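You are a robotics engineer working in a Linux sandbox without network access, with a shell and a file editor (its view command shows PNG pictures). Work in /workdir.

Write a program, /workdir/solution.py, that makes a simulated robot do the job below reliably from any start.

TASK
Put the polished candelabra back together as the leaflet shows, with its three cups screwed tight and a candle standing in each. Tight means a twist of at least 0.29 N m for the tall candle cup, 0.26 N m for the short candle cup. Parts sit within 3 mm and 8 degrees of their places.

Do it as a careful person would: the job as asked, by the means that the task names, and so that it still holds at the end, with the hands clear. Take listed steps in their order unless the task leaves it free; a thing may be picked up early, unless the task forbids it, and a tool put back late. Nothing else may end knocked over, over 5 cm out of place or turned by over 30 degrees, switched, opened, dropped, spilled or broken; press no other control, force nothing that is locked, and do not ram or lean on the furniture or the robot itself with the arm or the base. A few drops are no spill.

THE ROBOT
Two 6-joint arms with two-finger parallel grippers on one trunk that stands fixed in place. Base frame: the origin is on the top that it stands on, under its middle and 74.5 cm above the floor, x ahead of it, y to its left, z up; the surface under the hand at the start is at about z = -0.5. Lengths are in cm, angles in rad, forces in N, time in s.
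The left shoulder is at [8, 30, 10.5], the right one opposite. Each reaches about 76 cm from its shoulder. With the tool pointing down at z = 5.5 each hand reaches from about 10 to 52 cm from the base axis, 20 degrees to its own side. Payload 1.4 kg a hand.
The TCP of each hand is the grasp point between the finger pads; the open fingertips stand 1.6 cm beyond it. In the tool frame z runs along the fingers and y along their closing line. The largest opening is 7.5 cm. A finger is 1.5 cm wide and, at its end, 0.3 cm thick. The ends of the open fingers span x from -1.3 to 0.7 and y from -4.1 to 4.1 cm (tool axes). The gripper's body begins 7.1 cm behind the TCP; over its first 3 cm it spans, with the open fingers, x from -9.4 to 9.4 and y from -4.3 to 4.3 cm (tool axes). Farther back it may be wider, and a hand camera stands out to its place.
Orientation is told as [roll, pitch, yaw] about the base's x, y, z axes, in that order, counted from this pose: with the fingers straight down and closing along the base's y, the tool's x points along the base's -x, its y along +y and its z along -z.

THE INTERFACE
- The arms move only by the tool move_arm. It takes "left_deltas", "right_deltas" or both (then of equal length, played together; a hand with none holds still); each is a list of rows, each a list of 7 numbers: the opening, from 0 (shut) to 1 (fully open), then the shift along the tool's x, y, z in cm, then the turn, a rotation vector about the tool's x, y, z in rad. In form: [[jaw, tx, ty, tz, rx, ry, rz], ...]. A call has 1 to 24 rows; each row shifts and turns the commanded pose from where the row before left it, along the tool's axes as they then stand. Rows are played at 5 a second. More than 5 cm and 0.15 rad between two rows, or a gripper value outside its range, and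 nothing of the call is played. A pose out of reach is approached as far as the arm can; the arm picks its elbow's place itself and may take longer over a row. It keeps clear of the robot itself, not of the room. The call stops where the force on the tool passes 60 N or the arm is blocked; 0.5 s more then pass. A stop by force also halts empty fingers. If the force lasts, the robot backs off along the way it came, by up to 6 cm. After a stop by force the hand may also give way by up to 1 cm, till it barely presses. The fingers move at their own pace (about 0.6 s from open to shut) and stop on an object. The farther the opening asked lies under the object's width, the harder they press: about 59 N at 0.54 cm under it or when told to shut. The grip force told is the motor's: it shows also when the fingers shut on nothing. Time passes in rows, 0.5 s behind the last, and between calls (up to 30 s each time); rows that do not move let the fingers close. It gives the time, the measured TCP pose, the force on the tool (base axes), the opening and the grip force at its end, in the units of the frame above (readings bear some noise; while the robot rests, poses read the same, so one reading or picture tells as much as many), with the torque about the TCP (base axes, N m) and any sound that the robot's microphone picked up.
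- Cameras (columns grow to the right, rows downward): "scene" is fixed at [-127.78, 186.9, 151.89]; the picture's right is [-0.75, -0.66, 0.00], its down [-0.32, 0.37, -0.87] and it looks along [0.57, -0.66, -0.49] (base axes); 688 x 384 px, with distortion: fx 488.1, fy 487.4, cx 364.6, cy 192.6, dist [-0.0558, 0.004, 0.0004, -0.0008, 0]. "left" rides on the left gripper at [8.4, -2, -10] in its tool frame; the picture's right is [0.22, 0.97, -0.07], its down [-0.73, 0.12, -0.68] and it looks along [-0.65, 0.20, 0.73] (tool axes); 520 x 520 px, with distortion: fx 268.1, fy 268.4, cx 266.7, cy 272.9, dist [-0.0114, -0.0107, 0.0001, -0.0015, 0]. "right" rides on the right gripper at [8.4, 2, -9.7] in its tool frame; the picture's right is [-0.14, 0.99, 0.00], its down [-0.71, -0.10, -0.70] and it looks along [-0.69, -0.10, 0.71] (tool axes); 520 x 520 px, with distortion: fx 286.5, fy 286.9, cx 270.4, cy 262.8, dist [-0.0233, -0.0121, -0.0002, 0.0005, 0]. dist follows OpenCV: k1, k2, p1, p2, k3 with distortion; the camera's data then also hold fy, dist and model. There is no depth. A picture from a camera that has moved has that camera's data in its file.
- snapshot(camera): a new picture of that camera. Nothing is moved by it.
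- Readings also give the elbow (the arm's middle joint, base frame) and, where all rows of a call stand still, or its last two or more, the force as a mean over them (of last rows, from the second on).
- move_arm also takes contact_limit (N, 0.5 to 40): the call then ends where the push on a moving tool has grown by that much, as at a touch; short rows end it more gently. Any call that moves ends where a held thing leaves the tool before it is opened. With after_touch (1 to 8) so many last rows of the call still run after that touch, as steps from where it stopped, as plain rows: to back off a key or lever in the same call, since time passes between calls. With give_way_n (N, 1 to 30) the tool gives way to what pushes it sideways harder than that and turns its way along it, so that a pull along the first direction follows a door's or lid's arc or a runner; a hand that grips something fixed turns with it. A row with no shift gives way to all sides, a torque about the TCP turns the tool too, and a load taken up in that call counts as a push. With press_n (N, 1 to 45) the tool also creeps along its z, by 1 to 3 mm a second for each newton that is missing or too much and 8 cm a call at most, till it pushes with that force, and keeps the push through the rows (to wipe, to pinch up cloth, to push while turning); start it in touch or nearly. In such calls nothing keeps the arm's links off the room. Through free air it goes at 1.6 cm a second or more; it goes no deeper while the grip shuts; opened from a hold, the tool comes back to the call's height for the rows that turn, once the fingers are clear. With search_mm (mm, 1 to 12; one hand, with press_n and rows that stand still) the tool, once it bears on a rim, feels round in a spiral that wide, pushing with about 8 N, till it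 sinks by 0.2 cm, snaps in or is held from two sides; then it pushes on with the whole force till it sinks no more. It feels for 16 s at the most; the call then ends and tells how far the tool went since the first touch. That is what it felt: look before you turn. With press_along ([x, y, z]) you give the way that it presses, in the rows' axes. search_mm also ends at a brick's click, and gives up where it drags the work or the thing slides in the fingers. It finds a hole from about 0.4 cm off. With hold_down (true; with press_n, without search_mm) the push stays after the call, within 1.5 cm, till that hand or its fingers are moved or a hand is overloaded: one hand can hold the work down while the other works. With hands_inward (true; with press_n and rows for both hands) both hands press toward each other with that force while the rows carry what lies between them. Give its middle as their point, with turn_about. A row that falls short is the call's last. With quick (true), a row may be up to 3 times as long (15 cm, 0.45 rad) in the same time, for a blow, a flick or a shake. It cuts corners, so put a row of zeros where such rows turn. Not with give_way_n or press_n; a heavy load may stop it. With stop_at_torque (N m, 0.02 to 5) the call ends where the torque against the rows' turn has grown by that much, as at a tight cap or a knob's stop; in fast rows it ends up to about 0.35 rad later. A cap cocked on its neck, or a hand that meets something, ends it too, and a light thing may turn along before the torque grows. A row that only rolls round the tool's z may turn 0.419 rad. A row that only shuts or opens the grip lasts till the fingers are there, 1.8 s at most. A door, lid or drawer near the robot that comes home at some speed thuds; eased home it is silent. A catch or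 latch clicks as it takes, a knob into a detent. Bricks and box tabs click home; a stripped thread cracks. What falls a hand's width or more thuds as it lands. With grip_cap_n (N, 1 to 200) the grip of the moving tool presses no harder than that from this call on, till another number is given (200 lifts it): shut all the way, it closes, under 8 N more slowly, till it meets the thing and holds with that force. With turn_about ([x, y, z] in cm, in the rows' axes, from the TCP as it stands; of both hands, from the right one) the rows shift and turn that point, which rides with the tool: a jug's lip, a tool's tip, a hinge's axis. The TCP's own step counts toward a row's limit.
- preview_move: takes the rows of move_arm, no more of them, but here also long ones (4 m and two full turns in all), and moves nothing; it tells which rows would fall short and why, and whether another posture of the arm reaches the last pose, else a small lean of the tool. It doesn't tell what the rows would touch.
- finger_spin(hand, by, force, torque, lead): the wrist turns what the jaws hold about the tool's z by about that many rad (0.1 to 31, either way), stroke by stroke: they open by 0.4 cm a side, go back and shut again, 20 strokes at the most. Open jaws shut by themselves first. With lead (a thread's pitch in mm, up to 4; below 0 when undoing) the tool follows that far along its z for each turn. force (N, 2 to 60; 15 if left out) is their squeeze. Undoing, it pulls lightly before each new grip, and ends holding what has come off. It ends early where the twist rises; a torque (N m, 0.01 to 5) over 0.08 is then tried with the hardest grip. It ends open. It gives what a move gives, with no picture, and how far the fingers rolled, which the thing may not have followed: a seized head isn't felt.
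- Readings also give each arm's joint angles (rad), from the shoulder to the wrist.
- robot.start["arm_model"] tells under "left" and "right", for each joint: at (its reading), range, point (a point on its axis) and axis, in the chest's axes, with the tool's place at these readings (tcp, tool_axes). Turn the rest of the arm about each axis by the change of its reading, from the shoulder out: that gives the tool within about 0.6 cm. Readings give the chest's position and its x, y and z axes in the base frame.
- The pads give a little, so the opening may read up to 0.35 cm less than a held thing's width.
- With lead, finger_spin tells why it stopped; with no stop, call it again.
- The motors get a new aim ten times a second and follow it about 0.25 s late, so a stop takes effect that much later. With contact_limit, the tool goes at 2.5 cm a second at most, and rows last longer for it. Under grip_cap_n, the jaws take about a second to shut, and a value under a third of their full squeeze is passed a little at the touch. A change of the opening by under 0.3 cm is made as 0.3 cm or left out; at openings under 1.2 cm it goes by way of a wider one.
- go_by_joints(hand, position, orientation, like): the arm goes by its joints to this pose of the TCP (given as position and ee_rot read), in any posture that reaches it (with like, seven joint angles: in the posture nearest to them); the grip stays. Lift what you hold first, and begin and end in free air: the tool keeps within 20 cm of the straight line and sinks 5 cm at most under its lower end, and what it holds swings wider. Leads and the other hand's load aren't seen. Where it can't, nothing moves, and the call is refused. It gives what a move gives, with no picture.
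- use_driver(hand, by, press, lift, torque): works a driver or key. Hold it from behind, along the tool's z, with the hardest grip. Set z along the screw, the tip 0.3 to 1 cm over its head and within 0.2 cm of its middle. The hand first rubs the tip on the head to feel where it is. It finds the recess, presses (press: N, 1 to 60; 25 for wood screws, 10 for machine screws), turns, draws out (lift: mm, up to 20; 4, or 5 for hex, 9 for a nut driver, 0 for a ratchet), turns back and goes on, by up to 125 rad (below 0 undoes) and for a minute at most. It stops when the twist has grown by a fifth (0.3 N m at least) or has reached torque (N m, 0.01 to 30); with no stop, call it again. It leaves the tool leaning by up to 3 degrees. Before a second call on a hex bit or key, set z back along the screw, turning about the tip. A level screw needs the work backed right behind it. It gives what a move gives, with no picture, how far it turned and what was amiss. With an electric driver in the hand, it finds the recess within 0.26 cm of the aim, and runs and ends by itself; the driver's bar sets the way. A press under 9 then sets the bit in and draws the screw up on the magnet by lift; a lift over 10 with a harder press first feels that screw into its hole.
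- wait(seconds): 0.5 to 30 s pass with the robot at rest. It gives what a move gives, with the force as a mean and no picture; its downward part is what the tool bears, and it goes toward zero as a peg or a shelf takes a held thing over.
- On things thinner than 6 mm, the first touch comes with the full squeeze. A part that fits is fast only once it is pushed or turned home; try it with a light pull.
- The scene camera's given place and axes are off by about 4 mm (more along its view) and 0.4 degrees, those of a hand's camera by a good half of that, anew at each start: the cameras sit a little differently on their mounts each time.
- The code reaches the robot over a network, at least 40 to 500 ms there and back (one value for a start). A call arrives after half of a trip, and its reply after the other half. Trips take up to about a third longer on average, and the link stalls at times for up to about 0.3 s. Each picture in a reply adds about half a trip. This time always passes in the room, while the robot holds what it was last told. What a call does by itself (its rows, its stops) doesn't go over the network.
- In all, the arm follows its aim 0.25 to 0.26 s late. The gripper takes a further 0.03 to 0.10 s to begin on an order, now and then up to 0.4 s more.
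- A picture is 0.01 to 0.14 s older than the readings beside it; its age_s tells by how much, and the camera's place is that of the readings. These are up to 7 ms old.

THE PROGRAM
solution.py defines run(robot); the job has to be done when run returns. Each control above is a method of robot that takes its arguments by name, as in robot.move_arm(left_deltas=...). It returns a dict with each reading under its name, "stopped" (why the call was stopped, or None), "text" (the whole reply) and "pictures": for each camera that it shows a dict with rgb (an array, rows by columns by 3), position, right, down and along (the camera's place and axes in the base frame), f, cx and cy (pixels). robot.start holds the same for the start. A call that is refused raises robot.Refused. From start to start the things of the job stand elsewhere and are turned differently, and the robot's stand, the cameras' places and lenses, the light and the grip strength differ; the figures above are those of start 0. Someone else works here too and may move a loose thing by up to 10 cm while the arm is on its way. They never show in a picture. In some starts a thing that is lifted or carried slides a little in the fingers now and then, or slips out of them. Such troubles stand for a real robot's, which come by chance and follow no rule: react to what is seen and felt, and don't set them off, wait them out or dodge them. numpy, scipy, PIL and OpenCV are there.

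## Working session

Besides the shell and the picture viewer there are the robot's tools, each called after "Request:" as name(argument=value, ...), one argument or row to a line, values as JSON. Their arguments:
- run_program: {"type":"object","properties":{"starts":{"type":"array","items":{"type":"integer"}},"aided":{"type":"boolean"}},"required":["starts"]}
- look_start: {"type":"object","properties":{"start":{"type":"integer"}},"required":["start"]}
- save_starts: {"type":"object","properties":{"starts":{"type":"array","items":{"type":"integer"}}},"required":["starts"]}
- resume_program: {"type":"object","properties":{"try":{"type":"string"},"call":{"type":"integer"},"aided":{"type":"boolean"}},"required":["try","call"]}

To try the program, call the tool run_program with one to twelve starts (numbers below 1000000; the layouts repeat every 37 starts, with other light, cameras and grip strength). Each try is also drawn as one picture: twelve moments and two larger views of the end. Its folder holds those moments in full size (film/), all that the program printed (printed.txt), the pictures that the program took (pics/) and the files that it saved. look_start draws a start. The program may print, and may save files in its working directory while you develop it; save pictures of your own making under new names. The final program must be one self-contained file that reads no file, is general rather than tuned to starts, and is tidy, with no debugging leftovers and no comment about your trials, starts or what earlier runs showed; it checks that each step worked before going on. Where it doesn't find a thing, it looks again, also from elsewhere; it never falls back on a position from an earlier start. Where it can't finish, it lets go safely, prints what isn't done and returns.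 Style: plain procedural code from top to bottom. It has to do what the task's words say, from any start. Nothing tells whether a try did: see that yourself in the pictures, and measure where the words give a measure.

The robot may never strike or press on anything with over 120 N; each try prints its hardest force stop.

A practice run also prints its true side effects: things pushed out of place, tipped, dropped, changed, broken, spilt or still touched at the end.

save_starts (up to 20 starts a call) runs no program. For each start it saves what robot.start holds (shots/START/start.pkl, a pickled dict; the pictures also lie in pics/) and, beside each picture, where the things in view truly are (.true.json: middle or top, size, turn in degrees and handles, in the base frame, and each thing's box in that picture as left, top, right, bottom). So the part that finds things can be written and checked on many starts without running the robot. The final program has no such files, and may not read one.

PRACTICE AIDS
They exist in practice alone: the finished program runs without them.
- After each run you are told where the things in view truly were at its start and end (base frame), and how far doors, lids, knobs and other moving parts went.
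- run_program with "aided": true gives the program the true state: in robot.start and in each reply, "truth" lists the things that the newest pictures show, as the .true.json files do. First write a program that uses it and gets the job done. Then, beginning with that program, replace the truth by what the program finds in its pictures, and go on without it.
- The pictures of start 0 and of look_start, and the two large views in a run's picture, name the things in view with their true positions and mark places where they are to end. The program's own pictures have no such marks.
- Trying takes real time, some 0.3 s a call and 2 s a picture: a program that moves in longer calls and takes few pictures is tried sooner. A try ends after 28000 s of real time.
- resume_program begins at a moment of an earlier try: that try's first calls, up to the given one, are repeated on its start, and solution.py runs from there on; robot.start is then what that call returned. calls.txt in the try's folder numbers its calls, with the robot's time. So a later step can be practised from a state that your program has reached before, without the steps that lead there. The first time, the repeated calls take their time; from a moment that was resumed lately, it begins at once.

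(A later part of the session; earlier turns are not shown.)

```bash
cd /workdir; cat dev/src/j_fetch.py; cat dev/src/l_run.py
```

```text
# ---------------------------------------------------------------- picking up and setting down

def held_thing(hand, tool=None):
    p, R = tool or (ARM[hand]['p'], ARM[hand]['R'])
    return dict(HELD[hand], p=p + R @ HELD[hand]['p'], R=R @ HELD[hand]['R'])


def note_held(hand, thing, tool):
    HELD[hand] = dict(thing, p=(thing['p'] - tool[0]) @ tool[1], R=tool[1].T @ thing['R'])


def is_upright(thing):
    return thing['R'][2, 2] > 0.97


def close_on(robot, hand, thing, width):
    set_jaws(robot, hand, 0.0, grip_cap_n=25 if thing['kind'] == 'candle' else 200)
    if abs(ARM[hand]['width'] - width) > 0.6:
        set_jaws(robot, hand, 0.0)
    if abs(ARM[hand]['width'] - width) > 0.6:
        log('bad width', rd(hand))  #dev
        raise Trouble('the fingers did not close on the %s' % thing['kind'])


def let_go(robot, hand):
    """Takes the strain off what a hand holds, and opens the fingers."""
    arm = ARM[hand]
    glide(robot, hand, arm['p'], arm['R'])
    HELD[hand] = None
    set_jaws(robot, hand, min(arm['width'] + SPARE, FULL_OPENING))
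    arm['sag'] = np.zeros(6)


def back_off(robot, hand, distance=HOVER):
    """Draws a hand up and away, as far as it can go."""
    arm = ARM[hand]
    p = arm['p'] + np.linspace(0, distance, 11)[:, None] * way_out(arm['R'])
    R = np.tile(arm['R'], (11, 1, 1))
    gaps = clearance(hand, p, R, arm['width'])
    free = np.cumprod((joint_margin(hand, p, R) > 0) & (gaps > min(gaps[0], 0) - 0.3)).sum()
    if free > 1:
        sure(glide(robot, hand, p[free - 1], arm['R']))


def pick_up(robot, hand, name, around, grip, way):
    thing, arm = THINGS[name], ARM[hand]
    width = grip[WIDTH] * thing['size']
    p, R = grip_poses(thing, around, grip)
    room = clearance(hand, p[None], R[None], width + LEAST_SPARE, ignore=[name], low=True)[0]
    opening = min(width + LEAST_SPARE + room, width + SPARE, FULL_OPENING)
    travel(robot, hand, motor_angles(hand, p + HOVER * way, R), opening)
    spread = leeway(0.5, 0.05, 0.01 if is_upright(thing) else 0.05, 0.15)
    for _ in range(2):
        seen, rating = find_again(thing, [take_view(robot, hand)], all_but(name), spread)
        log('pick look', name, DEV['nv'] - 1, '%.2f' % rating, diff(seen, thing))  #dev
        if rating < 0.5:
            raise Trouble('the %s is no longer where it was' % thing['kind'])
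        if thing['kind'] != 'arm':
            seen['R'] = swing(thing['R'][:, 2], seen['R'][:, 2]) @ thing['R']
        height = (arm['p'] - p) @ way
        THINGS[name] = thing = seen
        p, R = grip_poses(thing, around, grip)
        if height > 1:
            sure(glide(robot, hand, p + height * way, R))
        reach(robot, hand, p, R, 0.08)
    log('at grip', arm['p'] - p, rd(hand))  #dev
    close_on(robot, hand, thing, width)
    log('shut', arm['p'] - p, rd(hand))  #dev
    note_held(hand, THINGS.pop(name), (p, R))
    sure(glide(robot, hand, p + HOVER * way, R))
    arm['sag'] = np.zeros(6)
    check_held(hand, [take_view(robot, hand)])


def check_held(hand, views):
    """Sees how the fingers hold their thing now. The first view is the hand's own."""
    was = held_thing(hand, views[0]['tool'])
    thing, rating = find_again(was, views, all_but(), leeway(0.4, 0.4, 0.15, 0.15))
    log('held', views[0]['n'], '%.2f' % rating, diff(thing, was))  #dev
    if rating < 0.35 or ARM[hand]['width'] < 1:
        raise Trouble('the %s is not in the fingers as it should be' % thing['kind'])
    note_held(hand, thing, views[0]['tool'])


def carry_over(robot, hand, goal, lift, room_to_turn=0):
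    """Carries what a hand holds to above its goal, if wanted with room for some steps of clockwise turning."""
    R = goal['R'] @ about(2, turns_around(goal)) @ HELD[hand]['R'].T
    p = goal['p'] - R @ HELD[hand]['p']
    rating = np.max([rate_poses(hand, p + short * UP, R, ARM[hand]['width'], lift - short) - 9 * short for short in (0, 0.6, 1.5)], 0)
    k = (rating + 0.2 * sum(np.maximum(np.roll(rating, step + 1), -5) for step in range(room_to_turn))).argmax()
    if rating[k] == -np.inf:
        raise Trouble('the %s cannot be put down as it is held' % goal['kind'])
    travel(robot, hand, motor_angles(hand, p[k] + lift * UP, R[k]))


def pose_for(hand, goal):
    """The tool pose, near the present one, that puts the held thing at its goal."""
    now = held_thing(hand)['R']
    R = swing(now[:, 2], goal['R'][:, 2])
    if goal['kind'] == 'arm':
        R = about(2, wrap(heading(goal['R'][:, 0]) - heading(now[:, 0]), np.pi)) @ R
    R = R @ ARM[hand]['R']
    return goal['p'] - R @ HELD[hand]['p'], R


def watch(robot, hand, goal, height, ignore=()):
    """Brings the other hand's camera to where it sees a point over a goal, across the view of the working hand."""
    p, R = pose_for(hand, goal)
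    point = goal['p'] + height * UP
    own = unit((camera_pose(hand, p, R, ERROR[hand])[0] - point) * [1, 1, 0])

    def liking(offsets):
        return -3 * np.abs(unit(offsets) @ own) - 3 * np.abs(unit(offsets)[:, 2] - 0.25) - 0.12 * norm(offsets)

    ARM[hand]['claims'] = [(p + lift * UP, R) for lift in (0, HOVER)]
    look_at(robot, OTHER[hand], point, liking, ignore)
    ARM[hand]['claims'] = []
    o = camera_pose(OTHER[hand], ARM[OTHER[hand]]['p'], ARM[OTHER[hand]]['R'], ERROR[OTHER[hand]])[0] - point; log('watch d %.1f along %.2f up %.2f' % (norm(o), unit(o) @ own, unit(o)[2]))  #dev


def lower(robot, hand, p, R):
    """Lowers the tool towards a pose, and a little past it, till what it holds bears on something."""
    arm, pushes = ARM[hand], []
    start = height = arm['p'][2] - p[2]
    while height > -0.5:
        height -= 1.0 if 1.3 < height < start - 2.6 else 0.3
        reply = follow(robot, hand, [p + height * UP], [R])
        pushes.append(reply[hand + '_ft_force'][2])
        behind = arm['p'][2] - p[2] - height
        log('  down %.2f' % height, arm['p'] - p - height * UP, rd(hand).split('F')[1])  #dev
        if reply['stopped'] or behind > 0.55 or (behind > 0.15 and pushes[-1] - np.median(pushes) > (3.5 if height < 0.5 else 6)):
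            return
        if len(pushes) == 1:
            trim(hand, p + height * UP, R, 0.6)


def set_down(robot, hand, goal):
    """Puts what a hand holds on the board. Gives the thing as it lies there."""
    carry_over(robot, hand, goal, HOVER)
    watch(robot, hand, goal, 2.5)
    for height in 2.0, 0.7:
        views = both_views(robot, hand)
        check_held(hand, views)
        shot('down', views, [held_thing(hand, views[0]['tool'])], middle_of(held_thing(hand)))  #dev
        p, R = pose_for(hand, goal)
        reach(robot, hand, p + height * UP, R, 0.15)
    lower(robot, hand, p, R)
    let_go(robot, hand)
    back_off(robot, hand)
    thing, rating = find_again(goal, both_views(robot, hand), all_but(), leeway(0.8, 0.05, 0.01 if is_upright(goal) else 0.08, 0.3))
    log('set down', DEV['nv'] - 2, '%.2f' % rating, diff(thing, goal))  #dev
    if rating < 0.5:
        raise Trouble('the %s did not stay as it was put' % goal['kind'])
    return thing


def plan_nudge(robot, name):
    """A hand, its rotation and its path, to push a thing with shut fingertips to where there is more room."""
    thing, count, plans = THINGS[name], 30000, []
    body = to_world(thing, body_and_halo(thing['kind'])[0])
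    pushes = 4 * about(2, AROUND)[..., 0]
    room = sum(np.minimum(distance_to(all_but(name), body + share * pushes[:, None] + height * UP).min(1), 4) / 2
               for share in (0.25, 0.5, 1) for height in (0, 6))
    room -= 0.5 * np.maximum(np.abs(to_local(THINGS['board'], body.mean(0) + pushes)[:, :2]) - BOARD_HALF + 8, 0).sum(1)
    for hand in SIDE:
        turns = about(2, RANDOM.uniform(0, 2 * np.pi, 3000)) @ turn(RANDOM.normal(size=(3000, 3)) * [0.4, 0.7, 0]) @ DOWN
        over = rate_poses(hand, body.mean(0) + UP - 1.3 * turns[..., 2], turns, SHUT, HOVER, [], [name], SLANT)
        R, k = turns[RANDOM.choice(np.argsort(-over)[:60], count)], RANDOM.choice(np.argsort(-room)[:16], count)
        tips = RANDOM.choice(body, count) - RANDOM.uniform(0.1, 0.8, (count, 1)) * pushes[k]
        near = np.abs(distance_to([thing], tips) - 0.6) < 0.35
        tips, R, k = tips[near], R[near], k[near]
        p = tips - 1.3 * R[..., 2]
        rating = np.minimum(rate_poses(hand, p, R, SHUT, HOVER, [thing], [name], SLANT),
                            rate_poses(hand, p + pushes[k], R, SHUT, HOVER, [], [name], SLANT))
        rating += room[k] - np.abs(np.cross(tips - body.mean(0), unit(pushes[k]))) @ [1.5, 1.5, 0.7]
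        for i in np.argsort(-rating)[:min(np.isfinite(rating).sum(), 30)]:
            lift, push = HOVER * way_out(R[i], SLANT), pushes[k[i]]
            plans.append((rating[i], hand, R[i], p[i] + [lift, 0 * lift, push, push + lift]))
    for _, hand, R, path in sorted(plans, key=lambda plan: -plan[0]):
        if is_allowed(robot, hand, path, R, 0):
            log('nudge', name, hand, '%.1f' % _, path[1] + 1.3 * R[:, 2] - middle_of(thing), path[2] - path[1], R[:, 2])  #dev
            return hand, R, path
    raise Trouble('no hand can get at the %s' % thing['kind'])


def nudge(robot, name):
    hand, R, path = plan_nudge(robot, name)
    travel(robot, hand, motor_angles(hand, path[0], R), 0.0)
    reach(robot, hand, 0.4 * path[0] + 0.6 * path[1], R, 0.1)
    SHUNNED.append((hand, path[1], R))
    for p in path[1:3]:
        glide(robot, hand, p, R, 0.3, contact_limit=15)
    glide(robot, hand, ARM[hand]['p'] + path[3] - path[2], R)


def fetch(robot, name):
    """Gets a step's part into a hand, with a grip that suits its seat. Gives the hand."""
    for _ in range(4):
        park_both(robot)
        plan = plan_fetch(robot, name)
        if plan is None:
            nudge(robot, name)
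            raise Trouble('the %s had to be pushed free' % STEPS[name][0])
        hand, around, grip, way, stopover = plan
        pick_up(robot, hand, name, around, grip, way)
        if stopover is None:
            return hand
        THINGS[name] = set_down(robot, hand, stopover)
    raise Trouble('the %s cannot be gripped to suit its seat' % STEPS[name][0])


# ---------------------------------------------------------------- the job

# Motor angles of the right arm, for either arm, from which its camera sees the table from many sides.
SURVEY = [[-0.12, -0.56, 1.98, 1.3, 0.4, 1.48], [0.52, 0.56, 1.17, 1.35, -1.0, 1.71], [-0.21, -0.23, 2.09, 1.12, -1.1, 1.68],
          [0.55, -0.37, 2.35, 0.2, -0.82, 1.4], [0.58, 0.29, 1.53, 1.38, -1.13, 0.0], [1.12, 0.02, 1.47, 1.25, -0.1, -0.99],
          [1.41, -0.24, 2.15, 1.13, 0.95, -1.57], [-0.16, -0.33, 1.87, 1.42, 0.12, -1.78]]
RACK_HOLES = [(19.05, 9.45, 0), (24.3, 9.45, 0), (29.55, 9.45, 0)]
TRIES_PER_STEP = 7


def begin(robot):
    note_readings(robot.start)
    for hand, arm in ARM.items():
        arm.update(aim=read_pose(robot.start, hand), opening=FULL_OPENING, sag=np.zeros(6), claims=[])
        note_mount(robot.start, hand)


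def survey(robot):
    """Calibrates the arms from views all over the table, and finds the board and the robot's own stand."""
    views = []
    for hand in SIDE:
        sweep(robot, hand, np.array([ARM[hand]['q'][0], 0.2, 1.25, 1.3, 0, 0]))
        sweep(robot, hand, mirrored(hand, PARK))
    for hand in SIDE:
        for q in SURVEY:
            sweep(robot, hand, mirrored(hand, q))
            views.append(take_view(robot, hand))
        sweep(robot, hand, mirrored(hand, PARK))
    if calibrate(views) > 0.003:
        raise Trouble('the pictures do not fit together')
    board = find_board(views)
    level_frame(board, views)
    for hand, arm in ARM.items():
        arm['p'], arm['R'] = true_pose(hand, arm['q'])
    for view in views:
        view['hands'] = hand_things(*view['tool'], view['width'])
    table = board['p'][2] - BOARD_THICKNESS
    THINGS.update(board=board, ground=dict(board, kind='ground'), fence=dict(board, kind='fence', size=1.0),
                  foot=dict(board, kind='foot'), leaflet=find_leaflet(views, board), mast=make_thing('mast', [0, 0, table], np.eye(3)))
    for hand in SIDE:
        column = make_thing('column', [*shoulder(hand)[:2], table], np.eye(3))
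        plate = fit(dict(column, kind='plate'), views, [column], leeway(0.5, 0.1, yaw=0.01), (8, 5, 3))
        THINGS.update({hand + ' plate': plate, hand + ' column': dict(plate, kind='column')})
    log('board', board['p'], board['size'], [THINGS[h + ' plate']['p'] for h in SIDE])  #dev
    return views


def look_around(robot, again):
    """New views all over the table. The more often it has to look again, the more they differ and the farther out they go."""
    views = []
    for hand in SIDE:
        for usual in mirrored(hand, SURVEY + [[q[0] - 0.7, *q[1:]] for q in SURVEY if again > 1]):
            q = usual + RANDOM.normal(size=(12, 6)) * np.linspace(0.03 * again, 0.2, 12)[:, None]
            p, R = true_pose(hand, q)
            free = (clearance(hand, p, R, FULL_OPENING) > 3) & (joint_margin(hand, p, R) > 0.03) & (p[:, 2] > 10)
            with suppress(NoWay):
                if free.any():
                    travel(robot, hand, q[free.argmax()], FULL_OPENING)
                    views.append(take_view(robot, hand))
        park(robot, hand)
    return views


def find_candelabra(views):
    if check_candelabra(nearest_views(views, middle_of(THINGS['foot']), 6)) > 0.45:
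        return
    old = with_load('foot')
    for foot in find_things(views, ['foot'], all_but('foot', *riders('foot'))):
        yaw = wrap(heading(foot['R'][:, 0]) - heading(old['R'][:, 0]), np.pi / 2)
        note_with_load('foot', dict(old, p=foot['p'], R=about(2, yaw) @ old['R']))
        if check_candelabra(nearest_views(views, middle_of(foot), 6)) > 0.45:
            return
    note_with_load('foot', old)
    raise Trouble('the foot of the candelabra is not to be seen')


def check_seats(views):
    """Sees whether the parts that were put on, and that nothing holds down, are still in their seats."""
    for name in reversed(STEPS):
        if name in MOUNTED - TIGHTENED and HELD_DOWN_BY.get(name) not in MOUNTED:
            goal = seat(name)
            nearest = nearest_views(views, middle_of(goal), 6)
            thing = fit(goal, nearest, all_but(name), leeway(0.2, 0.4, 0.06, 0.1), (8, 5, 3, 2))
            log('seat', name, '%.2f' % likeness(thing, nearest, all_but(name)), diff(thing, goal))  #dev
            if likeness(thing, nearest, all_but(name)) < 0.42 or not sits_right(thing, name):
                MOUNTED.discard(name)


def take_stock(views):
    """Finds the candelabra, the parts that are on it and those that are not."""
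    board = THINGS['board']
    for name in STEPS.keys() - MOUNTED:
        THINGS.pop(name, None)
    find_candelabra(views)
    check_seats(views)
    wanted = [name for name in STEPS if name not in MOUNTED]
    likely = [dict(board, kind='candle', p=to_world(board, hole)) for hole in RACK_HOLES]
    likely += [dict(seat(name), p=seat(name)['p'] + height * UP) for name in wanted[:1] for height in (0.2, 1.0, entry_depth(name))]
    found = find_things(views, [STEPS[name][0] for name in wanted], all_but(*wanted), likely)
    log('STOCK', DEV.pop('how', []))  #dev
    # What is caught on the candelabra comes first; the rest is shared out from left to right.
    found.sort(key=lambda thing: (thing['p'][2] < board['p'][2] + 8, -thing['p'][1]))
    for name in wanted:
        kinds = [thing['kind'] for thing in found]
        THINGS.pop(name, None)
        if STEPS[name][0] in kinds:
            THINGS[name] = found.pop(kinds.index(STEPS[name][0]))
            log('found', name, middle_of(THINGS[name]), THINGS[name]['R'][:, 2])  #dev
            if name == wanted[0] and sits_right(THINGS[name], name):
                note_mounted(name)


def put_aside(robot, hand):
    """Sets what a hand holds on the board by touch."""
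    for spot in stopovers(None, held_thing(hand), 8):
        with suppress(Trouble):
            carry_over(robot, hand, spot, HOVER)
            lower(robot, hand, *pose_for(hand, spot))
            let_go(robot, hand)
        if not HELD[hand]:
            return back_off(robot, hand)


def make_safe(robot):
    """Sets down what is held, opens the hands and takes them clear."""
    for hand, arm in ARM.items():
        arm['claims'] = []
        with suppress(Trouble, robot.Refused):
            if arm['opening'] == 0:
                set_jaws(robot, hand, 0.0)
                if HELD[hand] is None or arm['width'] < 0.3:
                    let_go(robot, hand)
    for hand, arm in 2 * list(ARM.items()):
        with suppress(Trouble, robot.Refused):
            if clearance(hand, arm['p'][None], arm['R'][None], arm['width'], HELD[hand])[0] < 2:
                back_off(robot, hand)
    for hand in 2 * sorted(SIDE, key=lambda hand: HELD[hand] is not None):
        with suppress(Trouble, robot.Refused):
            if HELD[hand]:
                put_aside(robot, hand)
            park(robot, hand)


def mount(robot, name):
    DEV['tag'] = name; save('before ' + name)  #dev
    if name not in THINGS:
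        raise Trouble('no %s was found' % STEPS[name][0])
    if name not in MOUNTED:
        hand = fetch(robot, name)
        put_on(robot, hand, name)
        centre, HELD[hand] = held_thing(hand)['p'], None
        note_mounted(name)
        if name in TWISTS:
            with suppress(NoWay):
                park(robot, OTHER[hand])
            start_thread(robot, hand, name, centre)
        let_go(robot, hand)
        back_off(robot, hand)
    if name in TWISTS:
        save('before screwing ' + name)  #dev
        screw_tight(robot, name)
        TIGHTENED.add(name)
    check_seated(robot, name)


def steps_left():
    return [name for name in STEPS if name not in (TIGHTENED if name in TWISTS else MOUNTED)]


def run(robot):
    """Goes through the steps. After the last one, and after any trouble, it looks at everything afresh."""
    robot, resumed = start_dev(robot)  #dev
    begin(robot)
    rounds = Counter()
    while (again := rounds[len(steps_left())]) < TRIES_PER_STEP:
        try:
            if not resumed.pop():  #dev
                take_stock(look_around(robot, again) if THINGS else survey(robot))
            if not steps_left():
                return
            if STEPS.keys() - THINGS.keys() and not again:
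                raise Trouble('not all parts were found')
            for name in steps_left():
                mount(robot, name)
        except (Trouble, ValueError, robot.Refused) as trouble:
            print('Taking a new look:', trouble)
            if dev_trouble(trouble): break  #dev
        if THINGS:
            make_safe(robot)
        rounds[len(steps_left())] += 1
    print('Not done:', ', '.join(steps_left()) or 'the last look at the finished candelabra')
```

```bash
cd /workdir; cat dev/src/k_mount.py; cat dev/wrap.py dev/main.py dev/mk.sh
```

```text
# ---------------------------------------------------------------- putting parts on

# Where to try, around the place that the pictures give, when a part does not go on.
PECKS = np.vstack([np.zeros((2, 3)), circle(0.07, 0, sides=5), circle(0.15, 0, sides=8)])

# A part that stays higher than this over its seat has caught on something.
CAUGHT = {'stem': 1.0, 'arm': 0.5, 'tall cup': 0.8, 'pan': 0.6, 'short cup': 0.75, 'candle': 1.0}


def riders(name):
    """The mounted parts that a part carries, also by way of others."""
    return [rider for other in STEPS if other in MOUNTED and STEPS[other][1] == name for rider in [other] + riders(other)]


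def with_load(name):
    thing = THINGS[name]
    return dict(thing, load=[dict(THINGS[rider], p=to_local(thing, THINGS[rider]['p']), R=thing['R'].T @ THINGS[rider]['R'])
                             for rider in riders(name)])


def note_with_load(name, thing):
    THINGS[name] = make_thing(thing['kind'], thing['p'], thing['R'], thing['size'])
    THINGS.update(zip(riders(name), load_of(thing)))


def check_candelabra(views, held=()):
    """Sees where the candelabra stands now, and how the arm is turned on its rod. Gives the likeness."""
    others = all_but('foot', *riders('foot')) + list(held)
    foot, rating = find_again(with_load('foot'), views, others, leeway(0.4, 0.01, yaw=0.08), 0.45)
    log('   foot', diff(foot, THINGS['foot']), '%.2f' % rating, 'yaw %.1f' % np.degrees(heading(foot['R'][:, 0]) - heading(THINGS['board']['R'][:, 0])))  #dev
    if rating > 0.3:
        note_with_load('foot', foot)
        if 'arm' in MOUNTED:
            others = all_but('arm', *riders('arm')) + list(held)
            note_with_load('arm', fit(with_load('arm'), views, others, leeway(1e-4, 1e-4, yaw=0.03), (8, 4, 3)))
            log('   arm', diff(THINGS['arm'], seat('arm')))  #dev
    return rating


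def measure(robot, hand, name):
    """Sees with both cameras how the held part stands to its seat. Gives the tool pose that would seat it."""
    kind, carrier, place, depth = STEPS[name]
    views = both_views(robot, hand)
    tool = views[0]['tool']
    if check_candelabra(views, [held_thing(hand, tool)]) < 0.3:
        raise Trouble('the candelabra is no longer where it was')
    others = all_but(carrier, *riders(carrier)) + [held_thing(hand, tool)]
    near = with_load(carrier)
    for radius, reaches in (3.0, (10, 6, 3, 2)), (0.9, (3, 2)):
        near, shifts = pinpoint(near, views, others, to_world(near, place + (depth - 0.5) * UP), radius, reaches)
        for view, shift in zip(views, shifts):
            view['p'] = view['p'] + shift
        log('   near', near['p'] - THINGS[carrier]['p'], 'view shift', shifts[0])  #dev
    check_held(hand, views)
    held = held_thing(hand, tool)
    note_held(hand, pinpoint(held, views, all_but(), held['p'], 3.0, (8, 4, 2))[0], tool)
    log('   pin', held_thing(hand, tool)['p'] - held['p']); shot(name, views, [near, held_thing(hand, tool)], to_world(near, place + (depth + 0.2) * UP))  #dev
    return pose_for(hand, dict(near, kind=kind, p=to_world(near, place)))


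def line_up(robot, hand, name, p, R, height):
    """Holds the part at a height straight over its seat. Gives the tool pose that would seat it."""
    arm, above = ARM[hand], height * UP
    for _ in range(4):
        reach(robot, hand, p + above, R, 0.25)
        p, R = measure(robot, hand, name)
        log('line up', p + above - arm['p'], '%.1f' % np.degrees(norm(turn_vector(R @ arm['R'].T))))  #dev
        if norm(p + above - arm['p']) < 0.4 and norm(turn_vector(R @ arm['R'].T)) < 0.045:
            break
    reach(robot, hand, p + above, R, 0.055)
    return p, R


def off_seat(hand, p, R):
    """How far the foot of the held part is from where a tool pose would put it."""
    return held_thing(hand)['p'] - held_thing(hand, (p, R))['p']


def put_on(robot, hand, name):
    """Lowers the held part onto its seat, or a cup onto the start of its thread. Where it catches, lifts it and tries anew."""
    kind, arm = STEPS[name][0], ARM[hand]
    height = depth = entry_depth(name)
    carry_over(robot, hand, seat(name), depth + 2, 6 if 'cup' in kind else 0)
    watch(robot, hand, seat(name), depth + 0.3, [STEPS[name][1]])
    p, R = measure(robot, hand, name)
    for peck in PECKS:
        p, R = line_up(robot, hand, name, p, R, min(height, depth) + 0.6)
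        lower(robot, hand, p + peck, R)
        felt = off_seat(hand, p, R)
        p, R = measure(robot, hand, name)
        seen = off_seat(hand, p, R)
        height = max(felt[2], seen[2]) if norm(felt[:2] + seen[:2]) < 1.6 else depth
        log('LOWERED', name, 'height %.2f' % height, felt, seen, 'peck', peck)  #dev
        if min(felt[2], seen[2]) < CAUGHT[kind] and height < depth - 0.2:
            return
        glide(robot, hand, arm['p'] + (height + 0.6 - felt[2]) * UP, arm['R'], 0.4)
    raise Trouble('the %s does not go on' % kind)


def note_mounted(name):
    THINGS[name] = seat(name)
    MOUNTED.add(name)


def sits_right(thing, name):
    """Whether a part is down on its seat, or a cup on its thread, rather than caught over it."""
    off = thing['p'] - seat(name)['p']
    return norm(off[:2]) < 0.7 and abs(off[2]) < CAUGHT[thing['kind']] and angle_between(thing['R'][:, 2], UP) < 0.2


def check_seated(robot, name):
    """Looks whether a part sits where it should."""
    views = both_views(robot)
    check_candelabra(views)
    goal = seat(name)
    thing, rating = find_again(goal, views, all_but(name), leeway(0.15, 0.3, 0.05, 0.1 if name == 'arm' else 1e-4))
    log('SEATED', name, '%.2f' % rating, diff(thing, goal), truth(robot, name)); shot(name + ' end', views, [thing], middle_of(thing))  #dev
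    if rating < 0.35 or not sits_right(thing, name):
        raise Trouble('the %s does not sit right' % goal['kind'])


# ---------------------------------------------------------------- screwing

# In N m, and well over what the task asks for, since the twist is only reckoned from the motors.
TIGHT = 0.43
SEAT_STIFFNESS = 1.8
TWISTS = {name: [0.03] * 3 for name in STEPS if 'cup' in name}


def far_end(name, helper):
    """What the helping hand holds while a cup is screwed on, and the name of the part that it belongs to."""
    if name != 'tall cup':
        return THINGS[helper + ' pan'], helper + ' pan'
    return dict(THINGS['arm'], kind='arm end', p=to_world(THINGS['arm'], [-SIDE[helper] * STUD_X, 0, 0])), 'arm'


def plan_screwing(name):
    """The working hand, its grip, its first turn around the cup and its stroke; then the helper's turn and grip."""
    plans = []
    for hand in SIDE if name == 'tall cup' else name.split()[:1]:
        helper = OTHER[hand]
        handle, part = far_end(name, helper)
        holds, turns = GRIPS[handle['kind']], turns_around(handle)
        # The wrist gives way least along the fingers, so they should point the way that the arm's end pushes.
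        rating = rate_grips(helper, handle, HOVER, part) + np.abs(np.outer(np.sin(holds[:, TILT]), np.sin(turns)))
        for hold in np.argsort(-rating.ravel())[:40:8]:
            i, j = np.unravel_index(hold, rating.shape)
            if rating[i, j] > -np.inf:
                ARM[helper]['claims'] = [grip_poses(handle, turns[j], holds[i])]
                free = rate_grips(hand, THINGS[name], 3, name)[:len(TILTS)] > -2.2
                ARM[helper]['claims'] = []
                steps = np.cumprod([np.roll(free, step, 1) for step in range(20)], 0).sum(0) - 1
                k, first = np.unravel_index(((steps >= 3) * 99 + steps - 15 * np.abs(TILTS[:, None] - 0.85)).argmax(), steps.shape)
                if steps[k, first] >= 3:
                    plans.append((steps[k, first] + 2 * rating[i, j], hand, GRIPS[THINGS[name]['kind']][k],
                                  turns_around(THINGS[name])[first], AROUND[steps[k, first]], turns[j], holds[i]))
    if not plans:
        raise Trouble('there is no room to turn the %s' % name)
    return max(plans, key=lambda plan: plan[0])[1:]


def spun(centre, p, R, angles):
    """A pose turned clockwise about an upright axis."""
    Z = about(2, -np.asarray(angles, float))
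    return centre + Z @ (p - centre), Z @ R


def twist_missing(name):
    """By how much each twist that was felt on a cup, less the arm's own friction, falls short of tight."""
    felt = np.array(TWISTS[name])
    return TIGHT + np.clip(np.median(felt), 0, 0.12) - felt


def feels_tight(name):
    return twist_missing(name)[-2:].max() <= 0


def twist(robot, hand, name, centre, span):
    """One clockwise stroke with a light push, in steps that shrink as the cup gets tight. Gives the angle turned."""
    arm, angle = ARM[hand], 0.0
    p, R = arm['p'] - 0.2 * UP, arm['R']
    o = []  #dev
    while angle < span:
        step = min(np.clip((twist_missing(name)[-6:].min() + 0.05) / SEAT_STIFFNESS, 0.03, 0.28), span + 0.03 - angle)
        reply = follow(robot, hand, *spun(centre, p, R, [angle + step / 2, angle + step]))
        sure(reply)
        angle += step
        TWISTS[name].append(reply[hand + '_ft_torque'][2] + np.cross(arm['p'] - centre, reply[hand + '_ft_force'])[2] / 100)
        o.append(TWISTS[name][-1])  #dev
        if step < 0.2 and angle < span: log('   tighten %.2f %.2f felt %.2f' % (angle, -turn_vector(arm['R'] @ R.T)[2], o[-1]), rd(hand).split('lag')[1], '| helper', rd(OTHER[hand]).split('lag')[1].split(' T ')[0])  #dev
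        if feels_tight(name):
            break
    log('  stroke %.2f of %.2f' % (angle, span), np.array(o), rd(hand).split('F')[1], '| helper', rd(OTHER[hand]).split('lag')[1].split(' T ')[0])  #dev
    return angle


def start_thread(robot, hand, name, centre):
    """Turns a cup onto its thread with the grip that brought it, while it is still held straight."""
    arm, angles = ARM[hand], np.arange(0.1, 1.6, 0.1)
    free = np.cumprod(rate_poses(hand, *spun(centre, arm['p'], arm['R'], angles), arm['width'], 3, ignore=[name]) > -2.2).sum()
    if free:
        twist(robot, hand, name, centre, angles[free - 1])


def hold_far_end(robot, helper, name, around, grip):
    width = grip[WIDTH] * THINGS['arm']['size']
    p, R = grip_poses(far_end(name, helper)[0], around, grip)
    travel(robot, helper, motor_angles(helper, p + HOVER * UP, R), width + SPARE)
    for _ in range(2):
        check_candelabra([take_view(robot, helper)])
        reach(robot, helper, *grip_poses(far_end(name, helper)[0], around, grip), 0.1)
    close_on(robot, helper, far_end(name, helper)[0], width)


def see_cup(robot, name):
    views = both_views(robot)
    check_candelabra(views)
    halfway = dict(THINGS[name], p=THINGS[name]['p'] + THREAD / 2 * UP)
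    cup, rating = find_again(halfway, views, all_but(name), leeway(0.25, 0.15), 0.55)
    log('cup %.2f' % rating, cup['p'] - THINGS[name]['p'], truth(robot, name))  #dev
    if rating < 0.35:
        raise Trouble('the %s is not on its thread' % name)
    return cup


def screw_tight(robot, name):
    """Screws a cup down till it feels tight in two grips running. The other hand keeps the candelabra from turning along."""
    park_both(robot)
    hand, grip, first, span, hold_turn, hold = plan_screwing(name)
    log('screw plan', hand, np.array([grip[TILT], first, span, hold_turn, hold[TILT]]))  #dev
    helper, width = OTHER[hand], grip[WIDTH] * THINGS[name]['size']
    hold_far_end(robot, helper, name, hold_turn, hold)
    p, R = grip_poses(THINGS[name], first, grip)
    travel(robot, hand, motor_angles(hand, p + 3 * UP, R), width + SPARE)
    cup, was_tight = see_cup(robot, name), False
    for stroke in range(int(45 / span) + 2):
        reach(robot, hand, *grip_poses(cup, first, grip), 0.15)
        close_on(robot, hand, cup, width)
        angle = twist(robot, hand, name, cup['p'], span)
        let_go(robot, hand)
        if was_tight and feels_tight(name):
            let_go(robot, helper)
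            back_off(robot, hand, 3)
            back_off(robot, helper, 3)
            return
        was_tight = feels_tight(name)
        if stroke % 5 == 4 or twist_missing(name)[-1] < TIGHT / 2:
            cup = see_cup(robot, name)
        back = np.linspace(angle, 0, int(angle / 0.14) + 2)
        sure(follow(robot, hand, *spun(cup['p'], *grip_poses(cup, first, grip), back)))
    raise Trouble('the %s does not get tight' % name)



# ================= dev wrapper
import pickle, os, time, traceback, glob
np.set_printoptions(precision=2, suppress=True, linewidth=200)
cv2.setNumThreads(1)
DEV = {'calls': 0, 'clock': 0, 'nv': 0, 'tag': '', 'done': []}
def log(*a): print('[%d %.0fs c%.0f]' % (DEV['calls'], DEV['clock'], time.process_time()), *a, file=open('log.txt', 'a'), flush=True)
class Spy:
    def __init__(s, robot): s.r = robot; s.start = robot.start; s.Refused = robot.Refused
    def __getattr__(s, name):
        def call(**kw):
            r = getattr(s.r, name)(**kw); DEV['calls'] += 1; DEV['clock'] = r.get('clock', DEV['clock'])
            if r.get('truth'): DEV['truths'] = (DEV.get('truths', []) + [r['truth']])[-2:]
            if name not in ('snapshot', 'preview_move'):
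                DEV['r'] = r
                pickle.dump((DEV['calls'], name, kw, {h: ARM[h].get('aim') for h in SIDE}, {k: v for k, v in r.items() if k not in ('pictures', 'truth')}), open('moves.pkl', 'ab'))
                if r.get('stopped') or said(r): log('SAID', r['stopped'], said(r)[:300])
            return r
        return call
def said(r): return ' '.join(l for l in r['text'].split('\n') if not l.startswith(('left_', 'right_', 'chest', 'clock', 'stops so far')) and 'joints allow' not in l).strip()
_take_view = take_view
def take_view(robot, hand):
    v = _take_view(robot, hand); v['n'] = DEV['nv']; DEV['nv'] += 1
    d = {k: v[k] for k in ('hand', 'K', 'width', 'q', 'hands', 'n')}
    d.update(rgb=cv2.imencode('.png', v['rgb'])[1], tag=DEV['tag'], call=DEV['calls'], things=dict(THINGS), held=dict(HELD), truth=DEV.get('truths', [None])[-1], mounted=set(MOUNTED),
             arm={h: dict(ARM[h]) for h in SIDE})
    os.makedirs('v', exist_ok=True); pickle.dump(d, open('v/%03d.pkl' % v['n'], 'wb'))
    return v
def overlay(v,things,centre,half,sz=300,others=()):
    c,z=project(v,np.array(centre,float)); r=half*v['K'][0,0]/z*norm(centre-v['p'])/z; k=sz/(2*r)
    up=project(v,centre+UP*.5)[0]-c; a=np.arctan2(up[0],-up[1]) if norm(up)>.15*r/half*.5 else np.pi
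    A=k*np.array([[np.cos(a),np.sin(a)],[-np.sin(a),np.cos(a)]]); M=np.c_[A,sz/2-A@c]
    im=cv2.warpAffine(v['rgb'][:,:,::-1].copy(),M,(sz,sz),flags=cv2.INTER_CUBIC)
    for i,t in enumerate(things):
        e=outline(v,t,[o for o in things if o is not t]+list(others))
        for p in e['pixels']@A.T+M[:,2]: cv2.circle(im,(int(p[0]*16),int(p[1]*16)),14,[(255,0,255),(255,255,0),(0,0,255),(255,0,0)][i%4],-1,cv2.LINE_AA,4)
    return im
def shot(tag, views, things, centre):
    os.makedirs('o', exist_ok=True); others = [THINGS[n] for n in MOUNTED if all(THINGS[n]['kind'] != t['kind'] for t in things)]
    im = np.hstack([overlay(v, things, centre, 3.2, 260, others) for v in views]); cv2.putText(im, '%d %s' % (views[0]['n'], tag), (3, 13), 0, .45, (255, 255, 255), 1)
    cv2.imwrite('o/%03d %s.png' % (views[0]['n'], tag), im)
def diff(a, b): return '%s %s' % (a['p'] - b['p'], np.degrees(turn_vector(a['R'] @ b['R'].T)).round(1))
KIND = {'turned stem': 'stem', 'scrolled arm': 'arm', 'tall candle cup': 'tall cup', 'short candle cup': 'short cup', 'drip pan': 'pan', 'short striped candle': 'candle', 'candelabra foot': 'foot'}
def truth(robot, name):
    T = [t for x in DEV.get('truths', []) for t in x if t['name'] in KIND]; o = []
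    for n in dict.fromkeys([name, 'arm', 'foot']):
        c = [t for t in T[::-1] if n in THINGS and KIND[t['name']] == THINGS[n]['kind'] and norm(t['centre'] - middle_of(THINGS[n])) < 4]
        if c: o.append('%s %s y%s t%s' % (n, c[0]['centre'], c[0]['yaw'], c[0]['tilt']))
    return ' TRUE ' + ' '.join(o) if o else ''
STATE = ['THINGS', 'HELD', 'ARM', 'MOUNT', 'ERROR', 'WHITE', 'WOOD_YELLOW', 'DEV', 'MOUNTED', 'TIGHTENED', 'TWISTS']
def save(tag):
    log('SAVE', tag); pickle.dump({k: globals()[k] for k in STATE}, open('state_%d.pkl' % DEV['calls'], 'wb')); pickle.dump((MOUNT, ERROR, WHITE, WOOD_YELLOW), open('cal.pkl', 'wb'))
def restore(robot):
    for f in sorted(glob.glob('/workdir/runs/*/state_*.pkl'), reverse=True):
        s = pickle.load(open(f, 'rb')); r = s['DEV']['r']
        if abs(r['clock'] - robot.start.get('clock', -99)) < 8 and all(norm(np.array(r[h + '_position']) - robot.start[h + '_position']) < 0.05 for h in SIDE):
            for k in STATE: globals()[k].update(s[k])
            if 'room' in THINGS: THINGS['ground'] = dict(THINGS.pop('room'), kind='ground'); THINGS['fence'] = dict(THINGS['board'], kind='fence', size=1.0); THINGS['leaflet']=make_thing('leaflet',THINGS['board']['p']+THINGS['board']['R']@[0,18.4,-.85],THINGS['board']['R'])
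            pickle.dump((MOUNT, ERROR, WHITE, WOOD_YELLOW), open('cal.pkl', 'wb')); note_readings(robot.start); log('restored', f, robot.start['clock']); return True
    raise RuntimeError('no state for %s' % robot.start['text'])
def rd(h, r=None):
    r = r or DEV['r']; a = ARM[h]
    return 'lag %s F %s T %s w %.2f g %.0f' % (read_pose(r, h)[0] - a['aim'][0], np.array(r[h + '_ft_force']), np.array(r[h + '_ft_torque']), a['width'], r[h + '_grasp_force'])

class suppress(suppress):
    def __exit__(s, t, e, tb):
        r = super().__exit__(t, e, tb)
        if r: log('suppressed', e)
        return r
def start_dev(robot):
    global begin
    robot = Spy(robot); DEV['tag'] = 'survey'
    if robot.start.get('clock', 1) > 0:
        restore(robot); begin = lambda robot: None; DEV['troubles'] = []
        return robot, [False] * 99 + [not FRESH]
    return robot, [False] * 99
def dev_trouble(trouble):
    log('TROUBLE', DEV['tag'], trouble, traceback.format_exc() if isinstance(trouble, ValueError) else ''); DEV.setdefault('troubles', []).append(DEV['tag'])
    return DEV['troubles'].count(DEV['tag']) >= 4 or DEV['clock'] > 2400
_run = run
def run(robot):
    try: _run(robot)
    except Exception: log('CRASH', traceback.format_exc())
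    log('END', steps_left(), DEV.get('troubles'))
FRESH = True
START = int(os.getcwd().split('start')[-1].split('_')[0] if 'start' in os.getcwd() else 0)
if START // 1000 == 37:
    DROPR = np.random.default_rng(START); DROPPED = {n: DROPR.choice(['pick_up', 'sweep', 'sweep', 'line_up']) for n in STEPS}
    if START % 2: DROPPED['left pan'] = 'flip'
    def dropping(fn):
        f = globals()[fn]
        def g(robot, hand, *a):
            how = DROPPED.get(DEV['tag']); due = (how == fn or (how, fn) == ('flip', 'pick_up')) and DEV['tag'] not in DEV['done'] and (fn != 'sweep' or HELD[hand])
            if due and fn == 'sweep': a = [aimed_angles(hand) + DROPR.uniform(0.1, 0.8) * (a[0] - aimed_angles(hand))]
            r = f(robot, hand, *a)
            if due:
                DEV['done'].append(DEV['tag']); log('DROP', how, middle_of(held_thing(hand)))
                for spot in stopovers(None, dict(held_thing(hand), R=about(0, 3.1)), 3)[3:] if how == 'flip' else ():
                    try: carry_over(robot, hand, dict(spot, R=spot['R'] @ about(0, 0.6)), 1.0); break
                    except Trouble: pass
                set_jaws(robot, hand, min(7.5, ARM[hand]['width'] + 0.9)); time.sleep(1)
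                if how == 'flip': back_off(robot, hand)
                set_jaws(robot, hand, 0.0); raise Trouble('dropped')
            return r
        globals()[fn] = g
    for fn in 'pick_up', 'sweep', 'line_up': dropping(fn)
    def screw_tight(robot, name): pass
    def dev_trouble(trouble, f=dev_trouble): f(trouble); return DEV['troubles'].count(DEV['tag']) >= 5 or DEV['clock'] > 3300
#!/bin/sh
cd /workdir/dev; (echo "import os; os.environ['OMP_NUM_THREADS']='1'"; cat src/*.py wrap.py $1) > ../solution.py; python3 -c "
import time;t=time.time();exec(open('/workdir/solution.py').read());print('ok',round(time.time()-t,1))"
```

Request:
save_starts(
  starts=[12,13,14,15,16,17,18,19,20,21,22,23,24,25,26,54,91,128,165],
)

```text
shots/12: start.pkl, pics/000_scene.true.json, pics/000_right.true.json, pics/000_left.true.json
shots/13: start.pkl, pics/000_scene.true.json, pics/000_right.true.json, pics/000_left.true.json
shots/14: start.pkl, pics/000_scene.true.json, pics/000_right.true.json, pics/000_left.true.json
shots/15: start.pkl, pics/000_scene.true.json, pics/000_right.true.json, pics/000_left.true.json
shots/16: start.pkl, pics/000_scene.true.json, pics/000_right.true.json, pics/000_left.true.json
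shots/17: start.pkl, pics/000_scene.true.json, pics/000_right.true.json, pics/000_left.true.json
shots/18: start.pkl, pics/000_scene.true.json, pics/000_right.true.json, pics/000_left.true.json
shots/19: start.pkl, pics/000_scene.true.json, pics/000_right.true.json, pics/000_left.true.json
shots/20: start.pkl, pics/000_scene.true.json, pics/000_right.true.json, pics/000_left.true.json
shots/21: start.pkl, pics/000_scene.true.json, pics/000_right.true.json, pics/000_left.true.json
shots/22: start.pkl, pics/000_scene.true.json, pics/000_right.true.json, pics/000_left.true.json
shots/23: start.pkl, pics/000_scene.true.json, pics/000_right.true.json, pics/000_left.true.json
shots/24: start.pkl, pics/000_scene.true.json, pics/000_right.true.json, pics/000_left.true.json
shots/25: start.pkl, pics/000_scene.true.json, pics/000_right.true.json, pics/000_left.true.json
shots/26: start.pkl, pics/000_scene.true.json, pics/000_right.true.json, pics/000_left.true.json
shots/54: start.pkl, pics/000_scene.true.json, pics/000_right.true.json, pics/000_left.true.json
shots/91: start.pkl, pics/000_scene.true.json, pics/000_right.true.json, pics/000_left.true.json
shots/128: start.pkl, pics/000_scene.true.json, pics/000_right.true.json, pics/000_left.true.json
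shots/165: start.pkl, pics/000_scene.true.json, pics/000_right.true.json, pics/000_left.true.json
```

```bash
cd /workdir; ls; ls shots; ls runs | tail -20; ls runs/027_start17; cat dev/off.py; df -h . | tail -1; nproc
```

```text
data
dev
pics
runs
shots
solution.py
start0
0
1
10
11
12
128
13
14
15
16
165
17
18
19
2
20
21
22
23
24
25
26
3
37
4
41
48
5
54
6
7
8
85
9
91
021_start6
021_start7
021_start8
021_start9
022_start12
022_start13
022_start14
022_start37000
022_start37005
022_start37009
023_start37005
024_start37000
025_start37005
026_start37000
027_start15
027_start16
027_start17
027_start18
027_start19
027_start20
cal.pkl
calls.txt
film
film.png
log.txt
moves.pkl
pics
printed.txt
solution.py
state_145.pkl
state_221.pkl
state_72.pkl
v
import glob,pickle,sys,time,os
for _f in sorted(glob.glob('/workdir/dev/src/*.py')): exec(compile(open(_f).read(),_f,'exec'))
np.set_printoptions(precision=2,suppress=True,linewidth=200)
def load(d):
    sh,M,E=pickle.load(open(d+'/shots.pkl','rb'))[:3]
    MOUNT.update(M); ERROR.update({h:np.r_[E[h],np.zeros(6)][:24] for h in E}); V=[]
    for s in sh:
        pic=dict(s['pic']); pic['rgb']=cv2.imdecode(pic['rgb'],1)
        v=make_view(s['h'],pic,s['r'][s['h']+'_gripper_width']); v['s']=s; V.append(v); o=OTHER[s['h']]
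        v['hands']=hand_things(*v['tool'],v['width'])+hand_things(*true_pose(o,backward(o,*read_pose(s['r'],o))),s['r'][o+'_gripper_width']); mark_open(v,hand_things(*v['tool'],v['width']))
    T={}
    for s in sh[:16]:
        for t in s['truth'] or []: T[t['name'],tuple(t['centre'])]=t
    return V,list(T.values())
def ortho(v,o,ex,ey,xr,yr,ppc,gridstep=1,lab=2):
    xs=np.arange(xr[0],xr[1],1/ppc); ys=np.arange(yr[1],yr[0],-1/ppc)
    P=np.array(o,float)+xs[None,:,None]*np.array(ex)+ys[:,None,None]*np.array(ey)
    uv,z=project(v,P); uv[z<0.5]=-9
    im=cv2.remap(v['rgb'][:,:,::-1].copy(),uv[...,0].astype('f4'),uv[...,1].astype('f4'),cv2.INTER_CUBIC)
    return addgrid(im,xr,yr,ppc,gridstep,lab) if gridstep else im
def addgrid(im,xr,yr,ppc,gridstep=1,lab=2):
    g=im.copy()
    for k in range(int(np.ceil(xr[0]/gridstep)),int(xr[1]/gridstep)+1):
        u=int(round((k*gridstep-xr[0])*ppc)); cv2.line(g,(u,0),(u,9999),(255,255,0) if k%lab else (0,0,255),1)
    for k in range(int(np.ceil(yr[0]/gridstep)),int(yr[1]/gridstep)+1):
        u=int(round((yr[1]-k*gridstep)*ppc)); cv2.line(g,(0,u),(9999,u),(255,255,0) if k%lab else (0,0,255),1)
    im=cv2.addWeighted(im,.72,g,.28,0)
    for k in range(-200,200,lab):
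        cv2.putText(im,'%g'%(k*gridstep),(int((k*gridstep-xr[0])*ppc),12),0,.4,(255,0,255),1); cv2.putText(im,'%g'%(k*gridstep),(0,int((yr[1]-k*gridstep)*ppc)),0,.4,(255,0,255),1)
    return im
def tile(ims,cols,out='/tmp/a.png'):
    H=max(i.shape[0] for i in ims);W=max(i.shape[1] for i in ims)
    o=np.zeros(((len(ims)+cols-1)//cols*H,cols*W,3),np.uint8)
    for k,i in enumerate(ims): o[k//cols*H:k//cols*H+i.shape[0],k%cols*W:k%cols*W+i.shape[1]]=i
    cv2.imwrite(out,o)
def overlay(v,things,centre,half,sz=300,others=()):
    """crop around a world point, half in cm"""
    c,z=project(v,np.array(centre,float)); r=half*v['K'][0,0]/z*norm(centre-v['p'])/z; k=sz/(2*r)
    up=project(v,centre+UP*.5)[0]-c; a=np.arctan2(up[0],-up[1]) if norm(up)>.15*r/half*.5 else np.pi
    A=k*np.array([[np.cos(a),np.sin(a)],[-np.sin(a),np.cos(a)]]); M=np.c_[A,sz/2-A@c]
    im=cv2.warpAffine(v['rgb'][:,:,::-1].copy(),M,(sz,sz),flags=cv2.INTER_CUBIC)
    for i,t in enumerate(things):
        e=outline(v,t,[o for o in things if o is not t]+list(others))
        for p in e['pixels']@A.T+M[:,2]: cv2.circle(im,(int(p[0]*16),int(p[1]*16)),14,[(255,0,255),(255,255,0),(0,0,255),(255,0,0)][i%4],-1,cv2.LINE_AA,4)
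    return im
def near_views(V,c,n=4):
    c=np.array(c,float)
    ok=[v for v in V if np.isfinite(seen_values(v,v['open'],c[None]))[0]]
    return sorted(ok,key=lambda v:norm(v['p']-c))[:n]
def loadv(d,ns=None):
    d=d if '/' in d else '/workdir/runs/'+d
    for a,b in zip((MOUNT,ERROR,WHITE,WOOD_YELLOW),pickle.load(open(d+'/cal.pkl','rb'))): a.update(b)
    V=[]; ERROR.update({h:np.r_[ERROR[h],0,0,0][:24] for h in SIDE})
    for f in sorted(glob.glob(d+'/v/*.pkl')):
        if ns is not None and int(f[-7:-4]) not in ns: continue
        v=pickle.load(open(f,'rb')); v['rgb']=cv2.imdecode(v['rgb'],1); place_view(v,np.zeros(6))
        if v['tag']=='survey':
            v['hands']=[t for h in SIDE for t in hand_things(*true_pose(h,v['arm'][h]['q']),v['arm'][h]['width'])]
        mark_open(v,hand_things(*v['tool'],v['width'])); mark_colours(v); V.append(v)
    return V
def moves(d):
    d=d if '/' in d else '/workdir/runs/'+d
    f=open(d+'/moves.pkl','rb');o=[]
    while True:
        try: o.append(pickle.load(f))
        except EOFError: return o
def label(im,s):
    cv2.putText(im,str(s),(3,13),0,.45,(0,0,0),3); cv2.putText(im,str(s),(3,13),0,.45,(255,255,255),1); return im
KIND = {'turned stem': 'stem', 'scrolled arm': 'arm', 'tall candle cup': 'tall cup', 'short candle cup': 'short cup', 'drip pan': 'pan', 'short striped candle': 'candle', 'candelabra foot': 'foot'}
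def truth_in(b,T):
    tb=[t for t in T if t['name']=='candelabra foot'][0]
    o=np.array(tb['centre'][:2]+[tb['foot_top_z'][0]]); G=b['R']@about(2,-np.radians(tb['yaw']))
    return [dict(t,kind=KIND[t['name']],c=b['p']+G@(t['centre']-o),a=np.radians(t['yaw'])+heading(G[:,0])) for t in T if t['name'] in KIND]
def loadall(d):
    V,b,T,*c=pickle.load(open('/workdir/data/%s/all.pkl'%d,'rb'))
    for x,y in zip((MOUNT,ERROR,WHITE,WOOD_YELLOW),c): x.update(y)
    return V,b,truth_in(b,T)
def state(run,call):
    s=pickle.load(open('/workdir/runs/%s/state_%d.pkl'%(run,call),'rb')); THINGS.clear(); MOUNTED.clear()
    for k in s: globals().setdefault(k,{}).update(s[k])
def log(*a): print(*a)
def diff(a, b): return '%s %s' % (a['p'] - b['p'], np.degrees(turn_vector(a['R'] @ b['R'].T)).round(1))
def rss():
def at_view(run,n):
    v=loadv(run,[n])[0]; THINGS.clear(); THINGS.update(v['things']); HELD.update(v['held']); MOUNTED.clear(); MOUNTED.update(v['mounted'])
    for h in SIDE: ARM[h].update(v['arm'][h])
    return v
DEV={}
def jl(r,a,b):
    for m in moves(r):
        if a<=m[0]<=b and m[1]=='move_arm':
            h='left' if 'left_deltas' in m[2] else 'right'; q=backward(h,*read_pose(m[4],h)); c=backward(h,*m[3][h])
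            print(m[0],h[0],len(m[2][h+'_deltas']),'%.1f'%m[4]['clock'],np.array(m[4][h+'_position']),'q-aim',np.degrees(q-c),np.array(m[4][h+'_ft_force']),m[4][h+'_gripper_width'])
def steps_of(r):
    M=moves(r); o=[]
    for a,m,n in zip(M,M[1:],M[2:]):
        if m[1]!='move_arm' or m[4]['stopped']: continue
        h='left' if 'left_deltas' in m[2] else 'right'
        o.append(dict(n=m[0],h=h,rows=len(m[2][h+'_deltas']),q0=backward(h,*read_pose(a[4],h)),q=backward(h,*read_pose(m[4],h)),a0=backward(h,*m[3][h]),a=backward(h,*n[3][h]),F=np.array(m[4][h+'_ft_force']),open=m[2][h+'_deltas'][0][0],dt=m[4]['clock']-a[4]['clock']))
    return o
def stocks(r):
    """calls at which stock was taken, with the numbers of the views"""
    import re
    L=[(int(m[1]),l) for l in open('/workdir/runs/%s/log.txt'%r) if (m:=re.match(r'\[(\d+)',l))]
    C=sorted({c for c,l in L if re.search(r'\] (seat|found|fixed|STOCK) ',l)})
    vs=[(v['call'],v['n']) for v in (pickle.load(open(f,'rb')) for f in sorted(glob.glob('/workdir/runs/%s/v/*.pkl'%r)))]
    o={}
    for c in C:
        last=max([k for k,l in L if k<c and re.search('TROUBLE|SEATED|set down|held|DROP',l)],default=-1)
        o[c]=[n for k,n in vs if last<k<=c][-16:]
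    return o
def load_stock(r,ns):
    V=loadv(r,ns); at_view(r,ns[-1])
    if not THINGS:
        state(r,min(int(f.split('_')[-1][:-4]) for f in glob.glob('/workdir/runs/%s/state_*'%r)))
    T={}
    for v in V:
        for t in v['truth'] or []: T[t['name'],tuple(np.round(np.array(t['centre'])/1.5))]=t
    T=list(T.values()); tb=[t for t in T if t['name']=='green project board'][0]; b=THINGS['board']
    G=b['R']@about(2,-np.radians(tb['yaw']))
    return V,[dict(t,kind=KIND[t['name']],c=b['p']+G@(np.array(t['centre'])-tb['centre'])+.75*UP) for t in T if t['name'] in KIND]
def upgrade():
    if 'room' in THINGS: THINGS['ground']=dict(THINGS.pop('room'),kind='ground'); THINGS['fence']=dict(THINGS['board'],kind='fence',size=1.0); THINGS['leaflet']=make_thing('leaflet',THINGS['board']['p']+THINGS['board']['R']@[0,18.4,-.85],THINGS['board']['R'])
def state(run,call,f=state): f(run,call); upgrade()
def at_view(run,n,f=at_view): v=f(run,n); upgrade(); return v
/dev/vda        252G  8.7G   73G  11% /
2
```

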